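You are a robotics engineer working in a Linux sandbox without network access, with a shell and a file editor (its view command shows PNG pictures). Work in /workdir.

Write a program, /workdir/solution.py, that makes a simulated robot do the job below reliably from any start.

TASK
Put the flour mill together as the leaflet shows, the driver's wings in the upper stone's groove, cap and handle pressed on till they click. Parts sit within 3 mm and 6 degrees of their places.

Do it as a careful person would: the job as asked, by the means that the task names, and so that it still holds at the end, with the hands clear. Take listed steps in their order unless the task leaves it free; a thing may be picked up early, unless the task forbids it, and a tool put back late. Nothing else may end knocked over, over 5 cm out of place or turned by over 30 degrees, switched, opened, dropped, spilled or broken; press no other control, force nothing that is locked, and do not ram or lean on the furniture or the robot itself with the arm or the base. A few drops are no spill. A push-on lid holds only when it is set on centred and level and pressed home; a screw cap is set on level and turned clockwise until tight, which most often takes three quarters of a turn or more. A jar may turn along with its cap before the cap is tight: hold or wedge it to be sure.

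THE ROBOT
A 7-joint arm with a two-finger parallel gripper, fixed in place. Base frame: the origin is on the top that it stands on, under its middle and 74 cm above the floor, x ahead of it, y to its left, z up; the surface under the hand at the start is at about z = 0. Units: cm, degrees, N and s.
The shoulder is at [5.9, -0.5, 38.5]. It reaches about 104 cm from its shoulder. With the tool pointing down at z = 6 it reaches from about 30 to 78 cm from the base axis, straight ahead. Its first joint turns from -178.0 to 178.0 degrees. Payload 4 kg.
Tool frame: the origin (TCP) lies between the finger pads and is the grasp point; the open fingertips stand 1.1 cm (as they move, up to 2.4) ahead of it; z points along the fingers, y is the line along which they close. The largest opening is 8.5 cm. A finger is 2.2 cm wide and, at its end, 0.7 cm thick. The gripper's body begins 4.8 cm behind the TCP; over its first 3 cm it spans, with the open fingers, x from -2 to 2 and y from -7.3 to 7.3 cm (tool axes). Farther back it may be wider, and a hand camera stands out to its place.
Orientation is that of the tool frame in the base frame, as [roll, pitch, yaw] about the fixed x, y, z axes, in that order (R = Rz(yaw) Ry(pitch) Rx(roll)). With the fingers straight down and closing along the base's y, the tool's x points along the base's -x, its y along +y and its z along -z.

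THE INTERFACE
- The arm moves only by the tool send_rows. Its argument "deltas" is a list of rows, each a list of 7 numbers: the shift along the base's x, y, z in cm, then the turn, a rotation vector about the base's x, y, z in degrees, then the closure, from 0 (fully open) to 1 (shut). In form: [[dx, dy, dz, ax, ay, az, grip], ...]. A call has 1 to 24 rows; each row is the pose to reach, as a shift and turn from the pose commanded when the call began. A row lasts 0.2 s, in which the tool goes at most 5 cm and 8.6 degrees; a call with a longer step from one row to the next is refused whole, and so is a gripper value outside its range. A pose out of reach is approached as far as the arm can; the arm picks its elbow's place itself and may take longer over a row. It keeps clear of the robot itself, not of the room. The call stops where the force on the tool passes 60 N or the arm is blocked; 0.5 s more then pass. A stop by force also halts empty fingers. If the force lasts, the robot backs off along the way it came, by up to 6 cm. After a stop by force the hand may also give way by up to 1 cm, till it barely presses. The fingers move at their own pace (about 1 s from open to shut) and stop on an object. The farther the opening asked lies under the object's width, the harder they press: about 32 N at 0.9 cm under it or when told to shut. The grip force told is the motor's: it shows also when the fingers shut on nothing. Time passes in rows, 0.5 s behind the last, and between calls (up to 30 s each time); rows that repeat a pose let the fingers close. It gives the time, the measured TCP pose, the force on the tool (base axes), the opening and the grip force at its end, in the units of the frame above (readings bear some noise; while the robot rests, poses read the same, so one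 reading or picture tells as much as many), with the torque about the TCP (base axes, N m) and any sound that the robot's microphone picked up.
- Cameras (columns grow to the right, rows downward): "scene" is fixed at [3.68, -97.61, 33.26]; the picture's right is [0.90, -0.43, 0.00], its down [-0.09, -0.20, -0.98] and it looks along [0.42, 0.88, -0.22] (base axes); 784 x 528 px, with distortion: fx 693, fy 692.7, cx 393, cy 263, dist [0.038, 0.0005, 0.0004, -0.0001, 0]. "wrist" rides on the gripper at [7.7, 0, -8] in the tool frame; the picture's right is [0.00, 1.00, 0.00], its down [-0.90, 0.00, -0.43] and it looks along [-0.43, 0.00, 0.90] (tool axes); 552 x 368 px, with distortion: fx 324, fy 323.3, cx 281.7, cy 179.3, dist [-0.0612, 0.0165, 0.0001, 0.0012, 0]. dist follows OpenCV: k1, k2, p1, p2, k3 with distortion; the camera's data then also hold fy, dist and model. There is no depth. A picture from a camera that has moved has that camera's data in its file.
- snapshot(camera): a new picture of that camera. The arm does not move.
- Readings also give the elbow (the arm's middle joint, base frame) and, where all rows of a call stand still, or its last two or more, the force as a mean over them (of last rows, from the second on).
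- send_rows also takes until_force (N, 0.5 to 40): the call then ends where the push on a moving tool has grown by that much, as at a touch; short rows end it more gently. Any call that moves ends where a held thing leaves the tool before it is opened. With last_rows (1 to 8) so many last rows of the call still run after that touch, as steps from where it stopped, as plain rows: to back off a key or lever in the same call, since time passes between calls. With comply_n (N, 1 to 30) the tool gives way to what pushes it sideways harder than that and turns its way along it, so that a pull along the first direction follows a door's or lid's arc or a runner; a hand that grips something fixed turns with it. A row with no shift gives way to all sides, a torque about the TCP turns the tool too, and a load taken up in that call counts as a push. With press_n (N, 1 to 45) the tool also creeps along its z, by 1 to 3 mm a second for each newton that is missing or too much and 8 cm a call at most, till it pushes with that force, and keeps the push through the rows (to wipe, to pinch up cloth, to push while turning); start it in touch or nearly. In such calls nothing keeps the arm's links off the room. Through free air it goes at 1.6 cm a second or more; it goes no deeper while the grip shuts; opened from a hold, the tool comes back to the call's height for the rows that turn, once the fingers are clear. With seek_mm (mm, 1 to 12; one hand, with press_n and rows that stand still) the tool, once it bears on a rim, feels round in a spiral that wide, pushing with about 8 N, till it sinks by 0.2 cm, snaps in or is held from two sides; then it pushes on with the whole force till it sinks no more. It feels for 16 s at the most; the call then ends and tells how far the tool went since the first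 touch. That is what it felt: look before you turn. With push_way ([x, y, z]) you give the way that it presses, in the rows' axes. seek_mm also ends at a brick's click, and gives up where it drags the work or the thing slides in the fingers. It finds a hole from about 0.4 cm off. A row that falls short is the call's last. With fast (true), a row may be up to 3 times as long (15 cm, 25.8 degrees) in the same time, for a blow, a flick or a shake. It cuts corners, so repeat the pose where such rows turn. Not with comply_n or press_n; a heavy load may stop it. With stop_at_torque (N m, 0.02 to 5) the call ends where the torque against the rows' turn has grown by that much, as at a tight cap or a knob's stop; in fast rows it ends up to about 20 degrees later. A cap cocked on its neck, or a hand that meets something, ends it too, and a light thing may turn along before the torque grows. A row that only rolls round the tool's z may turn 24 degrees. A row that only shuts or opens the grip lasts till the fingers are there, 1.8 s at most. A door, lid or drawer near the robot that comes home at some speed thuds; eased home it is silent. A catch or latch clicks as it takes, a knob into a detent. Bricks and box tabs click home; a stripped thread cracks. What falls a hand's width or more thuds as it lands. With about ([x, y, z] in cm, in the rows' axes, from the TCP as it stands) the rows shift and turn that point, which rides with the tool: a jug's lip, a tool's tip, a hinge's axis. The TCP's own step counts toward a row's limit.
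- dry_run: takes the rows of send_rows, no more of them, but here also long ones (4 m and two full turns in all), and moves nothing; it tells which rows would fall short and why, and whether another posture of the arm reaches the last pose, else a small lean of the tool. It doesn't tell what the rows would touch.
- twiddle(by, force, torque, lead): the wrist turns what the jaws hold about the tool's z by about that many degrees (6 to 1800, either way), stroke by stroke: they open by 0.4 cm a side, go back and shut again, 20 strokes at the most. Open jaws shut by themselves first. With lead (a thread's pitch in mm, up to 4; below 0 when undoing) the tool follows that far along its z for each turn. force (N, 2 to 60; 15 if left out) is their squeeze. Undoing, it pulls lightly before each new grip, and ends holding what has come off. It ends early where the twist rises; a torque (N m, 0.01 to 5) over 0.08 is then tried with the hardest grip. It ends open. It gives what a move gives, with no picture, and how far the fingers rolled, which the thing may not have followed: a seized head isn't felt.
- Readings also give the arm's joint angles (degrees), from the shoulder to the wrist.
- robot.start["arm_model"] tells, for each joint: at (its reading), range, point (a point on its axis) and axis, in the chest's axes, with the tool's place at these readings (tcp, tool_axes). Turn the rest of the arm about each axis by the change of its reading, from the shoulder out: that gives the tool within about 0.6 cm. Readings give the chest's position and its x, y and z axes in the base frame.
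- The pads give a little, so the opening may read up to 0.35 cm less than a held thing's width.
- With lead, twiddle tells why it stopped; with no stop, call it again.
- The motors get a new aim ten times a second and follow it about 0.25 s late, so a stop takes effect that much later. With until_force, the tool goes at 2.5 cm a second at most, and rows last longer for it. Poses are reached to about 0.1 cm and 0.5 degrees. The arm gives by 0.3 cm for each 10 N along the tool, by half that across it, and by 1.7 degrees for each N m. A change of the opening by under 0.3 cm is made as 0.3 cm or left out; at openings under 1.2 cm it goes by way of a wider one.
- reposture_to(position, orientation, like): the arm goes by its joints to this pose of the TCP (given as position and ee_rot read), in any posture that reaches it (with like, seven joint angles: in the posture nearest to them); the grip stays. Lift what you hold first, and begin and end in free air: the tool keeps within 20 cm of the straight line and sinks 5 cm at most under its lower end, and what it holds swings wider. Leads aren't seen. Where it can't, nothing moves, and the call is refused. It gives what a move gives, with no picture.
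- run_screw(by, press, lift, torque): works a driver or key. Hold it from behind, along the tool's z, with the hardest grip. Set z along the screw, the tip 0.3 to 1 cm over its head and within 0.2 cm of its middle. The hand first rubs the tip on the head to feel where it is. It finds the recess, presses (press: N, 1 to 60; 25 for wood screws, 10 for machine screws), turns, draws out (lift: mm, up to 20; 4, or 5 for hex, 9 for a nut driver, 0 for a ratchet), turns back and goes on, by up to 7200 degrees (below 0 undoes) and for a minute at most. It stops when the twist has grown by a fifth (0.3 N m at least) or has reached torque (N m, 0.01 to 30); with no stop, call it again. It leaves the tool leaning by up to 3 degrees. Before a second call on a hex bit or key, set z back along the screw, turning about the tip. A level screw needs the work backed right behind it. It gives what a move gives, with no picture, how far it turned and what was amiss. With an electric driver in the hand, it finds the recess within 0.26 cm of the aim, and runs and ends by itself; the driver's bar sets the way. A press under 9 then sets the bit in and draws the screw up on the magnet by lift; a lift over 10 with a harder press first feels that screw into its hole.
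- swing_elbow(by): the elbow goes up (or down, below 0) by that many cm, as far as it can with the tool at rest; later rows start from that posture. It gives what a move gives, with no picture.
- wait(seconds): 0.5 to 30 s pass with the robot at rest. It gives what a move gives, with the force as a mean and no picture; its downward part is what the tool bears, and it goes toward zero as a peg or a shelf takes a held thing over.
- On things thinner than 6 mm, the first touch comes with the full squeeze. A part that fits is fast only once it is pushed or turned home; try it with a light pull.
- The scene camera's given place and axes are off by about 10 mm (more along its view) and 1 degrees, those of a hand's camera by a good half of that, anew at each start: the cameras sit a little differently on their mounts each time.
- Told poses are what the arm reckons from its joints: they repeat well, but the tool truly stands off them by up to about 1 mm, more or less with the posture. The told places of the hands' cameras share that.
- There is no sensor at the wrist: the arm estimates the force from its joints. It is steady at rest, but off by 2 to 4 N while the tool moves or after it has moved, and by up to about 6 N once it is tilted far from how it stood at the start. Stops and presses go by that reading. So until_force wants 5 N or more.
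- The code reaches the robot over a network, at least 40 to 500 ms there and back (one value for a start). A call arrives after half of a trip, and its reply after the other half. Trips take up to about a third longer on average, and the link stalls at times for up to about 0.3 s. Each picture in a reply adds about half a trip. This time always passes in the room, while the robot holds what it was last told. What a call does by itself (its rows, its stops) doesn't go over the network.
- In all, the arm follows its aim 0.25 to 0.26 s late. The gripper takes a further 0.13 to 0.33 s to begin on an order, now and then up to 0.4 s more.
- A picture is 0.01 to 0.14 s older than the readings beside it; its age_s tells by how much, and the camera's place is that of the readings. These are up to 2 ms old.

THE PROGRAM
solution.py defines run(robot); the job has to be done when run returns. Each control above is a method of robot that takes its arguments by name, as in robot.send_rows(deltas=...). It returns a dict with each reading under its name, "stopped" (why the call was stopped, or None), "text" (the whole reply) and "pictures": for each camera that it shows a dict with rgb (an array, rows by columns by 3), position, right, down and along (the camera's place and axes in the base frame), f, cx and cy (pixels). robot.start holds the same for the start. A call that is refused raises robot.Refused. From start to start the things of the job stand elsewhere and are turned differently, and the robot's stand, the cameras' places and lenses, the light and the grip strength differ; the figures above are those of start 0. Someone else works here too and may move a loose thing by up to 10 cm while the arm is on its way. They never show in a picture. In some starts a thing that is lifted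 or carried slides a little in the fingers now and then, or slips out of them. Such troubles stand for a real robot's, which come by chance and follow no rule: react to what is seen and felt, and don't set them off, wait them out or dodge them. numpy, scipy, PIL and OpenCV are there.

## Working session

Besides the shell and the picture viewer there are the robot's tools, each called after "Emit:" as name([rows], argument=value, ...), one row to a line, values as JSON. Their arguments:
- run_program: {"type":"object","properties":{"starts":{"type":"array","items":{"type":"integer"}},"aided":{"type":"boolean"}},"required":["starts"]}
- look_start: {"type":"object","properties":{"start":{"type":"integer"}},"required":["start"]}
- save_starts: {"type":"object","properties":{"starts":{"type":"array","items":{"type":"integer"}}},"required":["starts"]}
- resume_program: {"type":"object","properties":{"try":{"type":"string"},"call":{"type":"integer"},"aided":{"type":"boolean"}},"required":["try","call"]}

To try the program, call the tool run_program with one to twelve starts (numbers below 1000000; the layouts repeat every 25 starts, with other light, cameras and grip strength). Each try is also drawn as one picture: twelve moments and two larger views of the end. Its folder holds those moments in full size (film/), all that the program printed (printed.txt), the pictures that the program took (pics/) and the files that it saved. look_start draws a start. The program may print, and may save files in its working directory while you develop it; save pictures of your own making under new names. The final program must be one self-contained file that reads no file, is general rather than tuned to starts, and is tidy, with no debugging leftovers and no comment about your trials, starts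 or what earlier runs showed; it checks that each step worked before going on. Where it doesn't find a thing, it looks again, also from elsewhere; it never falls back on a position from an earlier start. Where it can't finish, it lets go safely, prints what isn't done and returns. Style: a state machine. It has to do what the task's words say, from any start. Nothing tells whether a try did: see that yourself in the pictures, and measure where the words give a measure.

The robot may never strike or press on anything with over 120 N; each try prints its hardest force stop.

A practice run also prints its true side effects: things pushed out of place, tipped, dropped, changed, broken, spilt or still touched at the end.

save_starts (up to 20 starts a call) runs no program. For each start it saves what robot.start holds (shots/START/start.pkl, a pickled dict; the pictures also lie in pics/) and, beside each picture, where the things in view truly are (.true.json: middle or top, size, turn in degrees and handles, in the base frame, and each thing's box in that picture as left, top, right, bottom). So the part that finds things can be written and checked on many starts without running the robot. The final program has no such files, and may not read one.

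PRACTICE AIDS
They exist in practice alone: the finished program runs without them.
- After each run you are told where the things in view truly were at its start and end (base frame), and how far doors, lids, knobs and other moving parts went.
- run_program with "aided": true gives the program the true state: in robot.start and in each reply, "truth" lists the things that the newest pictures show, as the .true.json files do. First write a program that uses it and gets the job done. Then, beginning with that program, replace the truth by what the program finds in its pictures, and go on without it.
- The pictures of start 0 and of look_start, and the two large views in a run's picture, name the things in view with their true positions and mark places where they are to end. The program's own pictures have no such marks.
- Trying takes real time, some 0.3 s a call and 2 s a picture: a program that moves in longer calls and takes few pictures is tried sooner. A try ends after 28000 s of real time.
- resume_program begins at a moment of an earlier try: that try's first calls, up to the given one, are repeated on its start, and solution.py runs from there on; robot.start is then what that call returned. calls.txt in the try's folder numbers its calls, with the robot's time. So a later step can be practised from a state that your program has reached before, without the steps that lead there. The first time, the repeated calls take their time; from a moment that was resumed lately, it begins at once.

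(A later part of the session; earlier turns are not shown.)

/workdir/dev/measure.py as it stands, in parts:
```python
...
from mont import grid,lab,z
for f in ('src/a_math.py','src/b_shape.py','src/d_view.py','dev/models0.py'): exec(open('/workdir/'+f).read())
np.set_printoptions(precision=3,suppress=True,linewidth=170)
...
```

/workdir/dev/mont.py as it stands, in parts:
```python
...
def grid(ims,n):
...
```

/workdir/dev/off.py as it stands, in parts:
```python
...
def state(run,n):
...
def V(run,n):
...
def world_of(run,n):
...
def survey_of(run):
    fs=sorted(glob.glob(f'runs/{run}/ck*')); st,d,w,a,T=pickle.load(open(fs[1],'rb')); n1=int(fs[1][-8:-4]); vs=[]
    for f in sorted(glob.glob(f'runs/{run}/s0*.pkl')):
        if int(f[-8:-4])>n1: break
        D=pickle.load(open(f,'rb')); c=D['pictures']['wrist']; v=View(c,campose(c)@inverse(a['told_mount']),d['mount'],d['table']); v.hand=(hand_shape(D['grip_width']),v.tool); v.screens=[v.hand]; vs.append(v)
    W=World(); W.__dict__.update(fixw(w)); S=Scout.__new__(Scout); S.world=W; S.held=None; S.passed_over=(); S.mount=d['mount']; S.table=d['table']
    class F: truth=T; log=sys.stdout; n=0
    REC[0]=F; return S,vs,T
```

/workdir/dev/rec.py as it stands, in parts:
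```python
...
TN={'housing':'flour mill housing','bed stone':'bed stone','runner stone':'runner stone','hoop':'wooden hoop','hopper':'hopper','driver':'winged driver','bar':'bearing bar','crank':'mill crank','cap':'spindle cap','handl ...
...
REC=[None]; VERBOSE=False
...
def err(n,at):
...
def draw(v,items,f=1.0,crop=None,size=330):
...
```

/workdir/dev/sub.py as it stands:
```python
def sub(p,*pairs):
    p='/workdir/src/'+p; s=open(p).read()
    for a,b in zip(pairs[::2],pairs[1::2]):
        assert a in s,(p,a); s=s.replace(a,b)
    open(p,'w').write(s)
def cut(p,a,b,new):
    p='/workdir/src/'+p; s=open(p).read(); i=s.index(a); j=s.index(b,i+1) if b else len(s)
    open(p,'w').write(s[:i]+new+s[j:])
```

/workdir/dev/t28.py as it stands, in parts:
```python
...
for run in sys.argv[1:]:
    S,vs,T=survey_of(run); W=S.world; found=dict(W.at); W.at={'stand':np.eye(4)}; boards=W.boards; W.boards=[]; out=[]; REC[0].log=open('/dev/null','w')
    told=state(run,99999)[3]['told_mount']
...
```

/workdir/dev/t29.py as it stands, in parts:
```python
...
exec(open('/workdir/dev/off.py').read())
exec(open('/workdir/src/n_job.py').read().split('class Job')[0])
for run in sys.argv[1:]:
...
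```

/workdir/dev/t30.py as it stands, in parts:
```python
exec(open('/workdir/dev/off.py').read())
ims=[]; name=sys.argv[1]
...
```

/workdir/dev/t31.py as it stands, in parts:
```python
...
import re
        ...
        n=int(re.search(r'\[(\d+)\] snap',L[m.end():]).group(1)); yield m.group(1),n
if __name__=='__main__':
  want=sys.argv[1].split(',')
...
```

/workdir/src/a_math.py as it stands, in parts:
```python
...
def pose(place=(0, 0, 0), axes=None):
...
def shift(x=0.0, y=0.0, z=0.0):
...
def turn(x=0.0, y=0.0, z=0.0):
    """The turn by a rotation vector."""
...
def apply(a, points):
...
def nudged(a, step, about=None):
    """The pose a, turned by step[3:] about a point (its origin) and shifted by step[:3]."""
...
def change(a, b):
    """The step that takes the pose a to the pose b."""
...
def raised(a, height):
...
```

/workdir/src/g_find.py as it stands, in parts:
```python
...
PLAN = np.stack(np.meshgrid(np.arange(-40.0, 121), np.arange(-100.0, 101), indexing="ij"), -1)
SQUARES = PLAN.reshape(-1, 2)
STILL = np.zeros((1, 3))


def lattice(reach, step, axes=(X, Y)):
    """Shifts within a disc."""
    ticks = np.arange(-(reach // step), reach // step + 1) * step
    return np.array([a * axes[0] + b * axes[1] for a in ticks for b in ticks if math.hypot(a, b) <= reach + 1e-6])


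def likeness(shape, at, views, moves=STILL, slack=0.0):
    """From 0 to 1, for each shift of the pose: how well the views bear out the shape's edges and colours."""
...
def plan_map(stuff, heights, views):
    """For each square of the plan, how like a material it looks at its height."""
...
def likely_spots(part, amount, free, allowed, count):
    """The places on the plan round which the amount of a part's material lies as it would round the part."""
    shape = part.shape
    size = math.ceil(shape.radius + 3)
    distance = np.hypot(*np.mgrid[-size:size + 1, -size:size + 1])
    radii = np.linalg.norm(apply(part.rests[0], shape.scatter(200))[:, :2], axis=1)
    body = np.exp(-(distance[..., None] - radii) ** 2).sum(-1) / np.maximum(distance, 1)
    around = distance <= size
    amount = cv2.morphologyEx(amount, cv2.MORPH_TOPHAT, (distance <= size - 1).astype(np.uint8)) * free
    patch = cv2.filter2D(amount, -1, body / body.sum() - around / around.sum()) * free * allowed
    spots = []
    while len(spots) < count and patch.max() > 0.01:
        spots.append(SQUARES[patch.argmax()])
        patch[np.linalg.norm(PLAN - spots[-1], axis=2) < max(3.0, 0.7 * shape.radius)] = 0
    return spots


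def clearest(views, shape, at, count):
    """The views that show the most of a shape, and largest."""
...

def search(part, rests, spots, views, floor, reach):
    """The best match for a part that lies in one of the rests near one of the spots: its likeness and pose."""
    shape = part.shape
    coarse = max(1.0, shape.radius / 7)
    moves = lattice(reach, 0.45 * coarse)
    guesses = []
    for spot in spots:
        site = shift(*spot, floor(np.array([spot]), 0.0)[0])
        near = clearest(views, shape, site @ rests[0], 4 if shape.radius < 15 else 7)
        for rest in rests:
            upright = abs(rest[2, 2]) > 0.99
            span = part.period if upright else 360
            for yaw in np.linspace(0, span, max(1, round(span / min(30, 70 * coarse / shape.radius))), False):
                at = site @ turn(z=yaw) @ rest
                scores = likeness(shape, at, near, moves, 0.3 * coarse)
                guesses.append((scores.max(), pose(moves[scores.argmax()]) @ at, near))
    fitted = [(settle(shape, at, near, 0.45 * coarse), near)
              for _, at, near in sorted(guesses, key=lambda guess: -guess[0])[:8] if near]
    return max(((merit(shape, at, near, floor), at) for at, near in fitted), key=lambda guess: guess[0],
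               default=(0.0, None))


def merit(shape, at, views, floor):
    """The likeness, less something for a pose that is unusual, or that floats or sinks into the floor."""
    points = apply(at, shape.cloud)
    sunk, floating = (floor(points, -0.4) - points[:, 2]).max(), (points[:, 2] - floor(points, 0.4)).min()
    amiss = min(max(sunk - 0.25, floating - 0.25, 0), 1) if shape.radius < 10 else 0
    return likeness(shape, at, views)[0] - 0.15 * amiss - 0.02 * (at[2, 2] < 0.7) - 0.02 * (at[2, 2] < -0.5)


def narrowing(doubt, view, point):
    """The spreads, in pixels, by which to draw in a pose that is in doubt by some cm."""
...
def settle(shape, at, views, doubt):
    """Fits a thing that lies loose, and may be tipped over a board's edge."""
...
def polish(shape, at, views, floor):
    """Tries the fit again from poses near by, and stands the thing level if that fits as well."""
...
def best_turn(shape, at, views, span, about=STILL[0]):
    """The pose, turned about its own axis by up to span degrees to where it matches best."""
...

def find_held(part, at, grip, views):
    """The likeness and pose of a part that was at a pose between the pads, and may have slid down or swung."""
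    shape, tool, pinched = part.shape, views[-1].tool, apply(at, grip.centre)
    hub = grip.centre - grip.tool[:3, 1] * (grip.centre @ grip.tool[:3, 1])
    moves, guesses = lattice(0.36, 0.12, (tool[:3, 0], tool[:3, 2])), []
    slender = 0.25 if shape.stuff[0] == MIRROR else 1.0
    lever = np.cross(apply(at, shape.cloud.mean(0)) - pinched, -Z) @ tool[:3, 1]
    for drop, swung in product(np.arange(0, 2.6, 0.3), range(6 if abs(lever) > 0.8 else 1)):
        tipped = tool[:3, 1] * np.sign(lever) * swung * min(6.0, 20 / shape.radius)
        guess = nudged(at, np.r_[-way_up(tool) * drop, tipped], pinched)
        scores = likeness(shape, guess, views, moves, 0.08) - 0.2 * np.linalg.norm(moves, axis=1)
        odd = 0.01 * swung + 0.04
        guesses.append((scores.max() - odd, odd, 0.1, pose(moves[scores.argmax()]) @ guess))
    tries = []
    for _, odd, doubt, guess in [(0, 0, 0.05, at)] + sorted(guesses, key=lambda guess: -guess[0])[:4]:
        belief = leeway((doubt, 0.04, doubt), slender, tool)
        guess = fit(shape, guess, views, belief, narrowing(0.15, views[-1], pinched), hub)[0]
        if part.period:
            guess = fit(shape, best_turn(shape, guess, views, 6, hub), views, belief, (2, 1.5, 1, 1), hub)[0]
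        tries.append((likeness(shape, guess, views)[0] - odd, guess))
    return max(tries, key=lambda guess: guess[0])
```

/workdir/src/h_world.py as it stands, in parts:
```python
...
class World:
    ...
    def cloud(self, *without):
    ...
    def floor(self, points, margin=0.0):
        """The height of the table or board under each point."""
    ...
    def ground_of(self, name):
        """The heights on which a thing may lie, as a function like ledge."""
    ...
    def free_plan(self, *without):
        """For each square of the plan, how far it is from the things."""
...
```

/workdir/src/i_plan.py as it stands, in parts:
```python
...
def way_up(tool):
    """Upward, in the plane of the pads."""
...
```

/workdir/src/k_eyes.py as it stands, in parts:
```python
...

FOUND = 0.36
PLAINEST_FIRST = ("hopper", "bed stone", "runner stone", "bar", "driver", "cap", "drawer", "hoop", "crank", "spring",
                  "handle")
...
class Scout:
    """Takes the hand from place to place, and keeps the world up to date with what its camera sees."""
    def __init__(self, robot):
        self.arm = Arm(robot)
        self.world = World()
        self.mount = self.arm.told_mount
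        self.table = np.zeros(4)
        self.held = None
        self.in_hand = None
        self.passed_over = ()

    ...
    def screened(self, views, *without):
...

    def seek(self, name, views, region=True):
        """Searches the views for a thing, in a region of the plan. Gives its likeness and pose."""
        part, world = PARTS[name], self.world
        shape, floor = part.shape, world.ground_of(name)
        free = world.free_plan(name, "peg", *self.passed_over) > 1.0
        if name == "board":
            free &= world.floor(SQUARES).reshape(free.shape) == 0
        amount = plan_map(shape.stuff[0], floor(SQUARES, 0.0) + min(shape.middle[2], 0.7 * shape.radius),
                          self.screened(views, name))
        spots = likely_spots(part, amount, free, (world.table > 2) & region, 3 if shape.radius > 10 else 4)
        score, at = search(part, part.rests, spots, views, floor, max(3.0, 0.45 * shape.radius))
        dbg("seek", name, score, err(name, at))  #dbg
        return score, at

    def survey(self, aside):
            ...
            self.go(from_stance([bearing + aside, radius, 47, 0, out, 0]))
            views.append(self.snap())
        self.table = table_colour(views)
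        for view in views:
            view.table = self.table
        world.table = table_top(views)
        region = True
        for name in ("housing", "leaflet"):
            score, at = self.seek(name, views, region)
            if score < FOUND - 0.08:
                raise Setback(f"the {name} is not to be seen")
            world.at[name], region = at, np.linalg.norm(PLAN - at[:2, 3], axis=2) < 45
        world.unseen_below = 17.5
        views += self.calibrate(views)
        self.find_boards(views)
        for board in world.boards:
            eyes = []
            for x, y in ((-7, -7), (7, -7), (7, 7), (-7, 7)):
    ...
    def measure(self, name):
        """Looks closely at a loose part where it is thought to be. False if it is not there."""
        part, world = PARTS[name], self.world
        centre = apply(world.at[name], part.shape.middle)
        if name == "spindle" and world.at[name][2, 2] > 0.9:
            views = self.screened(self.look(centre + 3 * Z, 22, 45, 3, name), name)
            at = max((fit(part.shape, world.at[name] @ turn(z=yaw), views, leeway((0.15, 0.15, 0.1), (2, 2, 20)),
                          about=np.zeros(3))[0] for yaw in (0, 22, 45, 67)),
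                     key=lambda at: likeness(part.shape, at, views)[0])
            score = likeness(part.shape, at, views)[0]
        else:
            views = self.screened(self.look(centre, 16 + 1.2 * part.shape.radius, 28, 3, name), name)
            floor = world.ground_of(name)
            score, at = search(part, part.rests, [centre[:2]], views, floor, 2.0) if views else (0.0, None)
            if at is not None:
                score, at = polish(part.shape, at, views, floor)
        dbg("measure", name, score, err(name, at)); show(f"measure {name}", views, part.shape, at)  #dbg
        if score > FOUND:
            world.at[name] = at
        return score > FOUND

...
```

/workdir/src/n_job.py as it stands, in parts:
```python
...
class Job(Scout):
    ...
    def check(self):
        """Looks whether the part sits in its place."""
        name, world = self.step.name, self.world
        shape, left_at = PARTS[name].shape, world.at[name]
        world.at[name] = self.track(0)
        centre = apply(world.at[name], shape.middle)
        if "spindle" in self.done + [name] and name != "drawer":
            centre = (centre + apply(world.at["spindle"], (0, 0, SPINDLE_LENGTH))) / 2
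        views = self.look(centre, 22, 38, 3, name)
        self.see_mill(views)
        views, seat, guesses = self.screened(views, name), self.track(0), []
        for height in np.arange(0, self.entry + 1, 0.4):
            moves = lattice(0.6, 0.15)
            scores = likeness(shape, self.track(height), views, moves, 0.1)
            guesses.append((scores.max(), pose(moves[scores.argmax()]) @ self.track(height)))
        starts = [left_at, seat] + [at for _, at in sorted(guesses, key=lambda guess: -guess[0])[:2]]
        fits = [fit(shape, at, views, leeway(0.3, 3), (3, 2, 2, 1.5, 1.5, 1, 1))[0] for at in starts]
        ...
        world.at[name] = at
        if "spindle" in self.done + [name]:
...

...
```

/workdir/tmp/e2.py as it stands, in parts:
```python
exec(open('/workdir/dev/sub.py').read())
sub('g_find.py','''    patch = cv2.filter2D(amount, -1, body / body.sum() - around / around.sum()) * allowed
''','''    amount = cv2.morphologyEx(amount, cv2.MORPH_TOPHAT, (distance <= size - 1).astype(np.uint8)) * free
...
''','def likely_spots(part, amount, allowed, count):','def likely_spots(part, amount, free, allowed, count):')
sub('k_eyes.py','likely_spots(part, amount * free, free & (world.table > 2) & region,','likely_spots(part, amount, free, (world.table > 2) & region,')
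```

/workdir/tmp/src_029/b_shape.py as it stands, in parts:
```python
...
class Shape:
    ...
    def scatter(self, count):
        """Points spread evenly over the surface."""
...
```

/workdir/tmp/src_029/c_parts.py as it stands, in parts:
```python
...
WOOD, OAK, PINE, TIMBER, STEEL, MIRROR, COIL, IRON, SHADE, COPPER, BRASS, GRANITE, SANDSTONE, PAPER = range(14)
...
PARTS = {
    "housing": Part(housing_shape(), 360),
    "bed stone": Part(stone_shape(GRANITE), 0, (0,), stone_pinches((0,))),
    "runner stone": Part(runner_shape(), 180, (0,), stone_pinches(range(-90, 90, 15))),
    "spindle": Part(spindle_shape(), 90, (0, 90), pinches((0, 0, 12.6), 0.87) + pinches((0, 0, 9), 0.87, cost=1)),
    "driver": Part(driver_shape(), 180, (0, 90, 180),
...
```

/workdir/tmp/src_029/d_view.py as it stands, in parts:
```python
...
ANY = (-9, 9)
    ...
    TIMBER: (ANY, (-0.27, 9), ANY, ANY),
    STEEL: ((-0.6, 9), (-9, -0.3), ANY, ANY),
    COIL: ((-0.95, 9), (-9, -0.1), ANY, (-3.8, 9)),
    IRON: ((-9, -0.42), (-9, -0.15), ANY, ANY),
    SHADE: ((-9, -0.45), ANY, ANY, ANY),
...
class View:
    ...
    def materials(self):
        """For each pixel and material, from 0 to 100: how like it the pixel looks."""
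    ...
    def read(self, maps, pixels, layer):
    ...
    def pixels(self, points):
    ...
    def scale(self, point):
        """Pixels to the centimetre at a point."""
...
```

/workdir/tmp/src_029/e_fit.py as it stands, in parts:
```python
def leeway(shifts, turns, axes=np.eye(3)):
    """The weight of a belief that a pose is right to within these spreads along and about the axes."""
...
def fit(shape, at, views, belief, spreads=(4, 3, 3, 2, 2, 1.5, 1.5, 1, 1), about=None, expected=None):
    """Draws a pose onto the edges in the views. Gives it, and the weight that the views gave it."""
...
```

View /workdir/tmp/m.png

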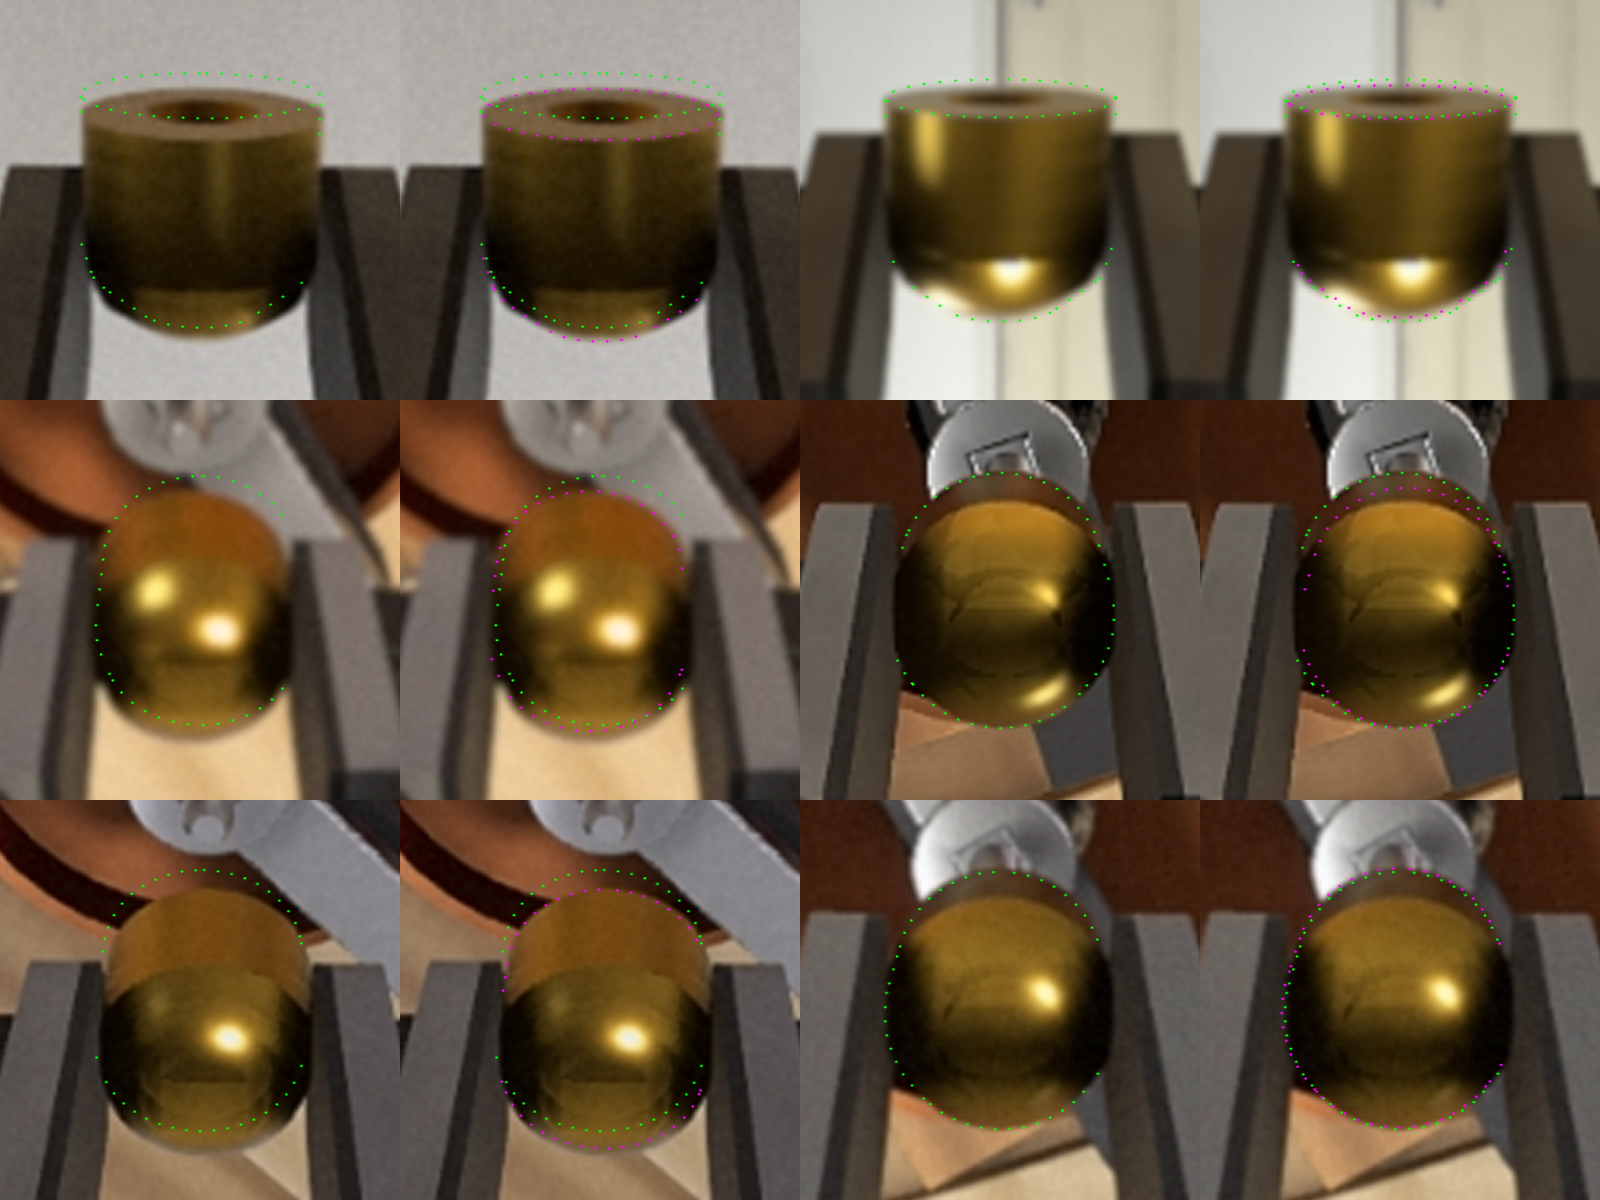

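```bash
cd /workdir && cat > tmp/e3.py <<'E'
exec(open('/workdir/dev/sub.py').read())
cut('g_find.py','def find_held',None,'''def find_held(part, at, grip, views):
    """The likeness and pose of a part that was at a pose between the pads, and may have slid down or swung."""
    shape, tool, pinched = part.shape, views[-1].tool, apply(at, grip.centre)
    hub = grip.centre - grip.tool[:3, 1] * (grip.centre @ grip.tool[:3, 1])
    down = -way_up(tool)
    aside = np.cross(down, tool[:3, 1])
    moves, guesses = lattice(0.3, 0.1, (aside, down / 2)), []
    slender = 0.25 if shape.stuff[0] == MIRROR else 1.0
    lever = np.cross(apply(at, shape.cloud.mean(0)) - pinched, -Z) @ tool[:3, 1]

    def oddity(guess):
        step = change(at @ pose(grip.centre), guess @ pose(grip.centre))
        return 0.25 * abs(step[:3] @ aside) + 0.08 * min(abs(step[:3] @ down) / 0.4, 1) + 0.002 * abs(step[3:] @ tool[:3, 1])

    for drop, swung in product(np.arange(0, 2.6, 0.3), range(6 if abs(lever) > 0.8 else 1)):
        tipped = tool[:3, 1] * np.sign(lever) * swung * min(6.0, 20 / shape.radius)
        guess = nudged(at, np.r_[down * drop, tipped], pinched)
        scores = likeness(shape, guess, views, moves, 0.08) - 0.25 * np.abs(moves @ aside)
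        guesses.append((scores.max() - oddity(guess), pose(moves[scores.argmax()]) @ guess))
    tries, belief = [], leeway((0.06, 0.04, 0.06), slender, tool)
    for guess in [at, guesses[0][1]] + [guess for _, guess in sorted(guesses[1:], key=lambda guess: -guess[0])[:3]]:
        guess = fit(shape, guess, views, belief, narrowing(0.15, views[-1], pinched), hub)[0]
        if part.period:
            guess = fit(shape, best_turn(shape, guess, views, 6, hub), views, belief, (2, 1.5, 1, 1), hub)[0]
        tries.append((likeness(shape, guess, views)[0] - oddity(guess), guess))
    return max(tries, key=lambda guess: guess[0])
''')
E
python tmp/e3.py; cp tmp/o1.txt tmp/p1.txt; cp tmp/o2.txt tmp/p2.txt
(python dev/t31.py all 028_start{0,2,5,10,11,3} > tmp/o1.txt & python dev/t31.py all 029_start{1,4,9,11} 027_start7 > tmp/o2.txt; wait); python - <<'E'
import re,numpy as np
def rd(fs):
    d={}
    for f in fs:
        for l in open(f):
            k=l.split(' 0.')[0]; v=[np.array(x.split(),float) for x in re.findall(r'\[(.*?)\]',l)]; d[k]=v
    return d
a=rd(['tmp/p1.txt','tmp/p2.txt']); b=rd(['tmp/o1.txt','tmp/o2.txt'])
for k in {**a,**b}:
    if k not in a or k not in b or np.linalg.norm(a[k][1]-b[k][1])>0.08: print(k,(a.get(k) or b[k])[0],a[k][1] if k in a else 'ok',b[k][1] if k in b else 'ok')
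E
```

```text
8/2 536 crank [ 0.04 -0.07  0.75] [-0.02 -0.01  0.2 ] [-0.    0.01  0.12]
8/2 660 cap [ 0.04 -0.02 -0.01] [0.09 0.18 0.21] ok
8/2 709 handle [0.13 0.03 0.04] [0.06 0.16 0.2 ] ok
8/5 324 hoop [-0.02  0.47  0.19] [-0.12  0.22  0.2 ] [-0.16  0.2   0.09]
8/5 569 cap [0.   0.15 0.4 ] [-0.04  0.24 -0.01] [-0.06  0.15  0.13]
8/5 620 handle [-0.38  0.24  0.07] [-0.21  0.15  0.12] [-0.29  0.25  0.12]
9/4 736 cap [ 0.04  0.2  -0.15] [0.15 0.41 0.11] [ 0.06  0.16 -0.01]
9/4 799 handle [ 0.23 -0.11  0.02] [ 0.35 -0.28  0.09] [ 0.23 -0.14  0.09]
9/4 859 drawer [ 0.08 -0.02  0.3 ] [0.06 0.   0.17] [0.08 0.03 0.07]
9/9 372 spindle [0.05 0.01 1.41] [-0.02  0.06  0.17] [0.04 0.03 1.43]
9/9 777 hopper [0.23 0.14 0.12] [0.15 0.08 0.14] [0.14 0.02 0.08]
9/9 1023 cap [0.13 0.   0.16] [-0.    0.4  -0.35] ok
9/9 1098 handle [ 0.08  0.01 -0.03] [ 0.25 -0.05  0.16] ok
9/11 551 cap [ 0.08 -0.01  0.05] [-0.27 -0.19 -0.67] ok
```

```bash
cd /workdir && for s in 0 2 5 6 7 8 10; do echo "## $s"; awk '/\] snap/{n=$1} /^LAB/{ if ($2=="fall") next; if ($2=="!!") print n,$0; else if ($0 ~ /None/ || $0 ~ /\*\*\*/) print n,$0}' runs/029_start$s/log.txt | sed 's/  */ /g' | cut -c1-170; done
```

```text
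## 0
[161] LAB spindle 1 None none TRUE [61.2, -4.6, 4.6] 65
[177] LAB !! driver 0 it has moved
## 2
[425] LAB crank 0 measure at [28.13 -5.28 0.87] yaw -138.2 tilt 92.4 ERR [-52.97 -16.88 -1.63] y74.8 t92 *** TRUE [81.1, 11.6, 2.5] 0
[430] LAB !! crank 0 it has moved
[479] LAB crank 1 find at [26.98 -2.71 0.98] yaw 40.1 tilt 97.0 ERR [-54.12 -14.31 -1.52] y-106.9 t97 *** TRUE [81.1, 11.6, 2.5] 0
[483] LAB !! crank 1 it has moved
[591] LAB crank 2 find at [21.03 3.34 1.91] yaw 41.5 tilt 67.8 ERR [-60.07 -8.26 -0.59] y-105.5 t68 *** TRUE [81.1, 11.6, 2.5] 0
[653] LAB !! cap 1 no grip will do
[666] LAB !! cap 2 no grip will do
[705] LAB !! handle 0 no grip will do
[722] LAB !! handle 1 no grip will do
[739] LAB !! handle 2 no grip will do
[802] LAB !! drawer 1 no grip will do
[815] LAB !! drawer 2 no grip will do
[880] LAB bed stone 1 find at [ 49.59 -29.76 3. ] yaw 3.3 tilt 9.1 ERR [ 0.29 0.04 -0.7 ] y0.0 t-11 *** TRUE [49.3, -29.8, 3.7] 20
[908] LAB !! bed stone 2 no grip will do
[1108] LAB spindle 1 None none TRUE [62.9, -2.0, 1.5] 91
## 5
[476] LAB hopper 2 None none TRUE [42.8, 19.3, 5.8] 35
## 6
[163] LAB spindle 1 None none TRUE [48.4, 14.4, 1.3] 97
## 7
[226] LAB !! spring 1 stopped on the way: it fell short
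[239] LAB !! spring 2 stopped on the way: it fell short
[352] LAB hoop 2 find at [ 62.4 -11.26 4.75] yaw -0.9 tilt 9.9 ERR [-0. -0.16 -0.65] y0.0 t-8 *** TRUE [62.4, -11.1, 5.4] 18
[571] LAB hopper 2 None none TRUE [41.3, 19.1, 5.6] 32
[589] LAB !! bar 0 it is not in the fingers
## 8
[87] LAB spring 0 measure at [40.28 25.15 2.63] yaw 3.0 tilt 0.0 ERR [-5.52 -0.65 0.03] y0.0 t0 *** TRUE [45.8, 25.8, 2.6] 0
[92] LAB !! spring 0 it has moved
[243] LAB hoop 1 None none TRUE [73.5, -3.5, 5.2] 15
[259] LAB !! hopper 0 it is not in the fingers
## 10
[301] LAB !! spring 2 no grip will do
[416] LAB hoop 2 None none TRUE [-32.2, -278.7, -68.1] 90
```

```bash
cd /workdir && cat dev/pics.py; for c in 0:161 2:1108 6:163 5:476 7:571 8:243 7:352 2:880 2:802; do s=${c%:*}; n=${c#*:}; echo -n "$c: "; awk -v N=$n '/\] snap/{k=substr($1,2)+0; if (k<=N) a[++i]=k} /^measure|^seek/{if (k<=N && k>N-75) printf "%s@%d=%s ", $1,k,($3 ~ /stone/ ? $4 : $3)} END{print ""}' runs/029_start$s/log.txt; done
```

```text
import sys,pickle,cv2,numpy as np
from mont import grid
run=sys.argv[1]; ns=[int(x) for x in sys.argv[2].split(',')]; n=int(sys.argv[3]) if len(sys.argv)>3 else 3; f=float(sys.argv[4]) if len(sys.argv)>4 else 1
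ims=[]
for k in ns:
    im=np.ascontiguousarray(pickle.load(open(f'/workdir/runs/{run}/s{k:04d}.pkl','rb'))['pictures']['wrist']['rgb'][:,:,2::-1]).astype(np.uint8)
    im=cv2.resize(im,None,fx=f,fy=f,interpolation=cv2.INTER_CUBIC); cv2.putText(im,str(k),(3,16),0,0.6,(0,255,255),2); ims.append(im)
cv2.imwrite('/workdir/tmp/m.png',grid(ims,n))
0:161: measure@92=0.4 measure@116=0.1 seek@127=0.0 seek@161=0.0 
2:1108: measure@1040=0.39 measure@1064=0.06 seek@1074=0.0 seek@1108=0.0 
6:163: measure@91=0.52 measure@116=0.09 seek@126=0.0 seek@163=0.0 
5:476: measure@404=0.29 seek@404=0.26 seek@441=0.35 measure@452=0.3 seek@452=0.32 measure@464=0.3 seek@464=0.31 measure@476=0.28 
7:571: measure@497=0.27 seek@533=0.3 measure@547=0.28 seek@547=0.31 measure@559=0.28 seek@559=0.27 measure@571=0.26 
8:243: measure@171=0.57 measure@198=0.14 seek@208=0.18 seek@243=0.24 
7:352: measure@282=0.15 seek@292=0.53 measure@306=0.55 measure@332=0.24 seek@342=0.37 measure@352=0.41 
2:880: measure@815=0.38 measure@828=0.64 measure@856=0.11 seek@868=0.39 measure@880=0.41 
2:802: measure@739=0.65 measure@751=0.15 seek@761=0.52 measure@773=0.54 measure@802=0.4 
```

```bash
cd /workdir && cat > dev/t33.py <<'E'
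# crops round the true centre of a part in the last snaps before call n
exec(open('/workdir/dev/off.py').read())
def snaps(run,n,k): return [m for m in sorted(int(f[-8:-4]) for f in glob.glob(f'runs/{run}/s0*.pkl')) if m<=n][-k:]
if __name__=='__main__':
  ims=[]
  for c in sys.argv[1:]:
    s,n,name=c.split(':'); run=s if '_' in s else f'029_start{s}'; name=name.replace('_',' ')
    for m in snaps(run,int(n),2):
        v=V(run,m); t=v.truth.get(TN[name]) or state(run,m+40)[4][TN[name]]; p=v.pixels(np.array([t['centre']]))[0]; h=max(v.scale(np.array(t['centre']))*(PARTS[name].shape.radius+3),50); f=150/h
        im=cv2.warpAffine(v.rgb[:,:,::-1].astype(np.uint8),np.array([[f,0,150-f*p[0]],[0,f,150-f*p[1]]]),(300,300),flags=cv2.INTER_CUBIC); cv2.putText(im,f'{s}:{m} {name}',(3,14),0,0.5,(0,255,255),1); ims.append(im)
  cv2.imwrite('tmp/m.png',grid(ims,4))
E
python dev/t33.py 0:127:spindle 2:1074:spindle 6:126:spindle 5:476:hopper 7:571:hopper 8:208:hoop 7:352:hoop 2:880:bed_stone 2:802:drawer 2:666:cap
```

```text
(no output)
```

View /workdir/tmp/m.png

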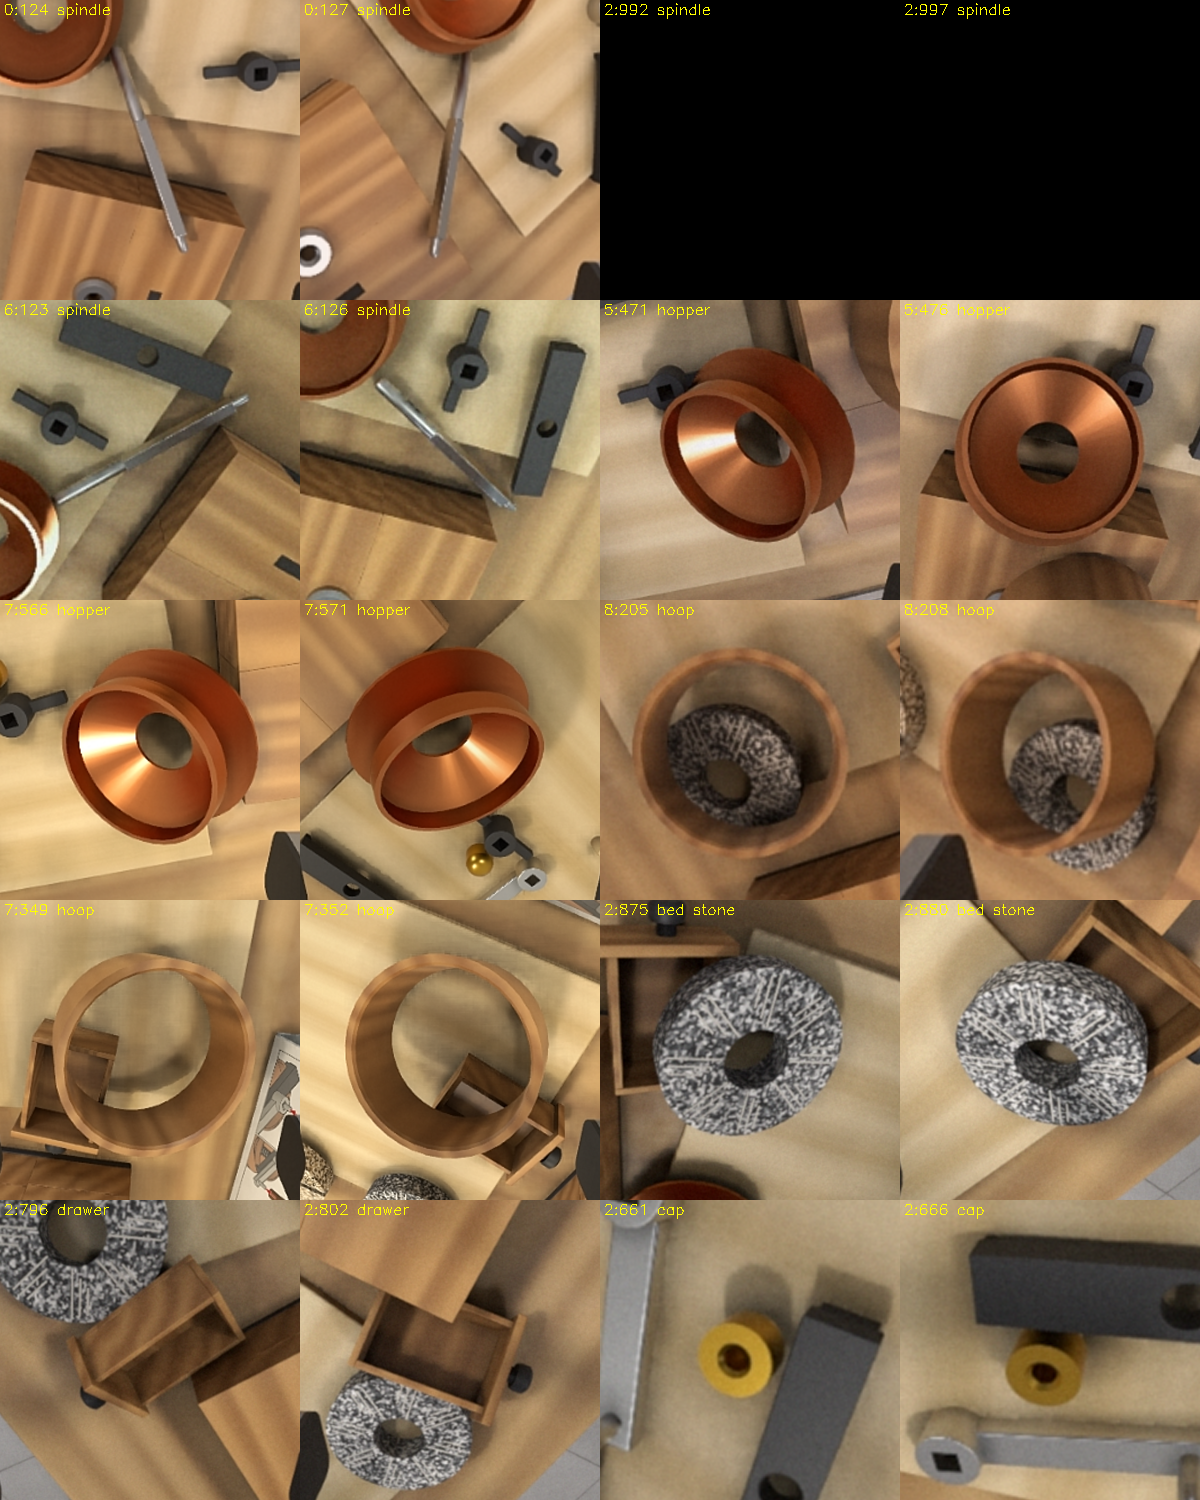

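```bash
cd /workdir && sed -i 's/s0\*.pkl/s[0-9]*.pkl/' dev/t33.py && cat > tmp/e4.py <<'E'
exec(open('/workdir/dev/sub.py').read())
sub('d_view.py','''    STEEL: ((-0.6, 9), (-9, -0.3), ANY, ANY),
''','''    STEEL: ((-0.6, 9), (-9, -0.3), ANY, ANY),
    MIRROR: (ANY, (-9, -0.25), ANY, ANY),
''')
sub('g_find.py','''    radii = np.linalg.norm(apply(part.rests[0], shape.scatter(200))[:, :2], axis=1)
''','''    radii = max((np.linalg.norm(apply(rest, shape.scatter(200))[:, :2], axis=1) for rest in part.rests), key=np.mean)
''','''STILL = np.zeros((1, 3))
''','''STILL = np.zeros((1, 3))
FOUND, SURE = 0.36, 0.47
''')
sub('k_eyes.py','FOUND = 0.36\n','')
cut('g_find.py','def search(','def merit(','''def search(part, spots, views, floor, reach, propped=False):
    """The best match for a part that lies near one of the spots, or is propped there: its merit and pose."""
    shape = part.shape
    coarse = max(1.0, shape.radius / 7)

    def best_shift(at, near, moves):
        scores = likeness(shape, at, near, moves, 0.3 * coarse)
        return scores.max(), pose(moves[scores.argmax()]) @ at, near

    def best_fit(guesses):
        fitted = [(settle(shape, at, near, 0.45 * coarse), near) for _, at, near in leading(guesses, 8) if near]
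        return max([(0.0, None)] + [(merit(shape, at, near, floor), at) for at, near in fitted], key=score_of)

    moves, lying = lattice(reach, 0.45 * coarse), []
    for spot in spots:
        site = shift(*spot, floor(np.array([spot]), 0.0)[0])
        near = clearest(views, shape, site @ part.rests[0], 4 if shape.radius < 15 else 7)
        for rest in part.rests:
            span = part.period if abs(rest[2, 2]) > 0.99 else 360
            yaws = np.linspace(0, span, max(1, round(span / min(30, 70 * coarse / shape.radius))), False)
            lying += [best_shift(site @ turn(z=yaw) @ rest, near, moves) for yaw in yaws]
    best = best_fit(lying)
    if not propped or best[0] > SURE:
        return best
    moves = np.vstack([lattice(0.6 + 0.3 * shape.radius, 0.45) + Z * up for up in np.arange(-1.0, 2.6, 0.6)])
    leaning = []
    for (_, at, near), tip in product(leading(lying, 6), lattice(3.2, 1.0) * min(20.0, 70 / shape.radius)):
        tipped = nudged(at, np.r_[0, 0, 0, tip], apply(at, shape.middle))
        low, was = (apply(each, shape.corners)[:, 2].min() for each in (tipped, at))
        leaning.append(best_shift(raised(tipped, was - low), near, moves))
    return max(best, best_fit(leaning), key=score_of)


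''')
sub('g_find.py','''def lattice(''','''def score_of(guess):
    return guess[0]


def leading(guesses, count):
    return sorted(guesses, key=score_of, reverse=True)[:count]


def lattice(''','key=lambda guess: guess[0]','key=score_of','sorted(guesses[1:], key=lambda guess: -guess[0])[:3]','leading(guesses[1:], 3)')
sub('k_eyes.py','key=lambda guess: guess[0]','key=score_of','search(part, part.rests, ','search(part, ',
'''    def seek(self, name, views, region=True):''','''    def seek(self, name, views, region=True, propped=False):''',
'max(3.0, 0.45 * shape.radius))','max(3.0, 0.45 * shape.radius), propped)',
'views, floor, 2.0) if views else (0.0, None)','views, floor, 2.0, shape.radius < 10)',
'self.seek(name, views, region)\n                if score < FOUND - 0.1','self.seek(name, views, region, name != "housing")\n                if score < FOUND - 0.1')
sub('n_job.py','key=lambda guess: guess[0]','key=score_of','sorted(guesses, key=lambda guess: -guess[0])[:2]','leading(guesses, 2)')
E
python tmp/e4.py; cat > dev/t34.py <<'E'
# offline seek / measure of dropped parts.  case = start:lastcall:name:m|s
exec(open('/workdir/dev/t33.py').read().split("if __name__")[0])
def scout(run,n):
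    W,d,T=world_of(run,n); S=Scout.__new__(Scout); S.world=W; S.held=None; S.passed_over=d['passed_over']; S.mount=d['mount']; S.table=d['table']
    class F: truth=dict(T); log=open('/dev/null','w'); n=0
    REC[0]=F; return S
if __name__=='__main__':
  ims=[]
  for c in sys.argv[1:]:
    s,n,name,mode=c.split(':'); run=s if '_' in s else f'029_start{s}'; name=name.replace('_',' '); n=int(n); S=scout(run,n); W=S.world; vs=[V(run,m) for m in snaps(run,n,3)]; part=PARTS[name]
    for v in vs: REC[0].truth.update(v.truth)
    last=W.at.pop(name,None); tc=np.array(REC[0].truth[TN[name]]['centre']); t0=time.time()
    if mode=='s': sc,at=S.seek(name,vs,np.linalg.norm(PLAN-tc[:2],axis=2)<20,True)
    else:
        S.screened(vs,name); fl=W.ground_of(name); sc,at=search(part,[tc[:2]+(0.8,-0.6)],vs,fl,2.0,True); sc,at=polish(part.shape,at,vs,fl)
    print(c,f'{sc:.2f} {time.time()-t0:.0f}s',err(name,at),flush=True)
    if at is not None: ims.append(draw(vs[-1],[(part.shape,at)],crop=0,size=300))
  cv2.imwrite(os.environ.get('OUT','tmp/m.png'),grid(ims,5))
E
OUT=tmp/m1.png python dev/t34.py 0:127:spindle:s 2:1074:spindle:s 6:126:spindle:s 8:208:hoop:s 7:342:hoop:s 2:868:bed_stone:s > tmp/o1.txt 2>&1 & OUT=tmp/m2.png python dev/t34.py 5:476:hopper:m 7:571:hopper:m 7:352:hoop:m 2:880:bed_stone:m 2:802:drawer:m 8:198:hoop:m 0:116:spindle:m 6:116:spindle:m 2:1064:spindle:m > tmp/o2.txt 2>&1; wait; cat tmp/o1.txt tmp/o2.txt
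```

```text
0:127:spindle:s 0.41 10s at [46.59 10.07  0.44] yaw -45.2 tilt 90.0 ERR [-14.61  14.67  -4.16] y5.8 t25 ***
2:1074:spindle:s 0.29 11s at [ 48.24 -18.89   6.45] yaw 49.6 tilt 92.3 ERR [-14.66 -16.89   4.95] y34.6 t1 ***
6:126:spindle:s 0.30 9s at [58.48 33.15  1.04] yaw 45.3 tilt 93.0 ERR [10.08 18.75 -0.26] y32.3 t-4 ***
8:208:hoop:s 0.18 20s at [55.51  2.19 11.83] yaw -43.2 tilt 92.2 ERR [-17.99   5.69   6.63] y0.0 t77 ***
7:342:hoop:s 0.57 21s at [ 62.47 -11.06   5.33] yaw -0.6 tilt 14.9 ERR [ 0.07  0.04 -0.07] y0.0 t-3
2:868:bed_stone:s 0.67 10s at [ 49.39 -29.85   3.79] yaw -2.5 tilt 19.6 ERR [ 0.09 -0.05  0.09] y0.0 t-0
5:476:hopper:m 0.66 41s at [42.72 19.37  5.98] yaw 11.1 tilt 34.4 ERR [-0.08  0.07  0.18] y0.0 t-1
7:571:hopper:m 0.67 40s at [41.31 19.02  5.82] yaw 8.9 tilt 32.0 ERR [ 0.01 -0.08  0.22] y0.0 t0
7:352:hoop:m 0.53 22s at [ 62.44 -11.08   5.55] yaw -2.0 tilt 17.5 ERR [0.04 0.02 0.15] y0.0 t-0
2:880:bed_stone:m 0.71 6s at [ 49.39 -29.81   3.81] yaw -2.0 tilt 19.6 ERR [ 0.09 -0.01  0.11] y0.0 t-0
2:802:drawer:m 0.59 17s at [ 53.34 -26.6    3.45] yaw 52.7 tilt 36.7 ERR [ 0.04 -0.    0.15] y-0.3 t-0
8:198:hoop:m 0.55 19s at [73.57 -3.43  5.44] yaw 4.4 tilt 15.4 ERR [0.07 0.07 0.24] y0.0 t0
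0:116:spindle:m 0.48 8s at [61.23 -4.45  4.61] yaw -18.9 tilt 65.5 ERR [0.03 0.15 0.01] y32.1 t0
6:116:spindle:m 0.44 10s at [48.45 14.51  1.22] yaw 103.0 tilt 97.0 ERR [ 0.05  0.11 -0.08] y-0.0 t0
2:1064:spindle:m 0.50 4s at [63.06 -2.06  1.52] yaw 14.4 tilt 90.8 ERR [ 0.16 -0.06  0.02] y-0.6 t-0
```

```bash
cd /workdir && cat > dev/t35.py <<'E'
exec(open('/workdir/dev/t34.py').read().split("if __name__=='__main__':\n  ims")[0])
ims=[]
for c in sys.argv[1:]:
    s,n,name=c.split(':'); run=s if '_' in s else f'029_start{s}'; name=name.replace('_',' '); n=int(n); S=scout(run,n); W=S.world; vs=[V(run,m) for m in snaps(run,n,3)]; part=PARTS[name]; shape=part.shape
    for v in vs: REC[0].truth.update(v.truth)
    last=W.at.pop(name,None); tc=np.array(REC[0].truth[TN[name]]['centre']); floor=W.ground_of(name)
    free=W.free_plan(name,'peg',*S.passed_over)>1.0
    amount=plan_map(shape.stuff[0],floor(SQUARES,0.0)+min(shape.middle[2],0.7*shape.radius) if name!='spindle' else floor(SQUARES,0.0)+0.5,S.screened(vs,name))
    spots=likely_spots(part,amount,free,(W.table>2)&(np.linalg.norm(PLAN-tc[:2],axis=2)<20),4)
    im=np.dstack([amount*255*free,amount*255*free,np.maximum(amount*255,60*(W.table>2))]).astype(np.uint8); im=cv2.resize(im,None,fx=6,fy=6,interpolation=cv2.INTER_NEAREST)
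    P=lambda s:(int((s[1]+100.5)*6),int((s[0]+40.5)*6))
    for k,s in enumerate(spots): cv2.putText(im,str(k),P(s),0,0.6,(0,255,255),2)
    cv2.circle(im,P(tc),8,(0,255,0),1); x,y=P(tc); ims.append(im[y-150:y+150,x-150:x+150])
    v=vs[-1]; ims.append(cv2.resize(np.dstack([v.materials[...,shape.stuff[0]]*2.5]*3).astype(np.uint8),(450,300))); ims.append(cv2.resize(v.rgb[:,:,::-1].astype(np.uint8),(450,300)))
cv2.imwrite('tmp/m.png',np.vstack([np.hstack(ims[k:k+3]) for k in range(0,len(ims),3)]))
E
python dev/t35.py 0:127:spindle 2:1074:spindle 6:126:spindle 8:208:hoop
```

```text
(no output)
```

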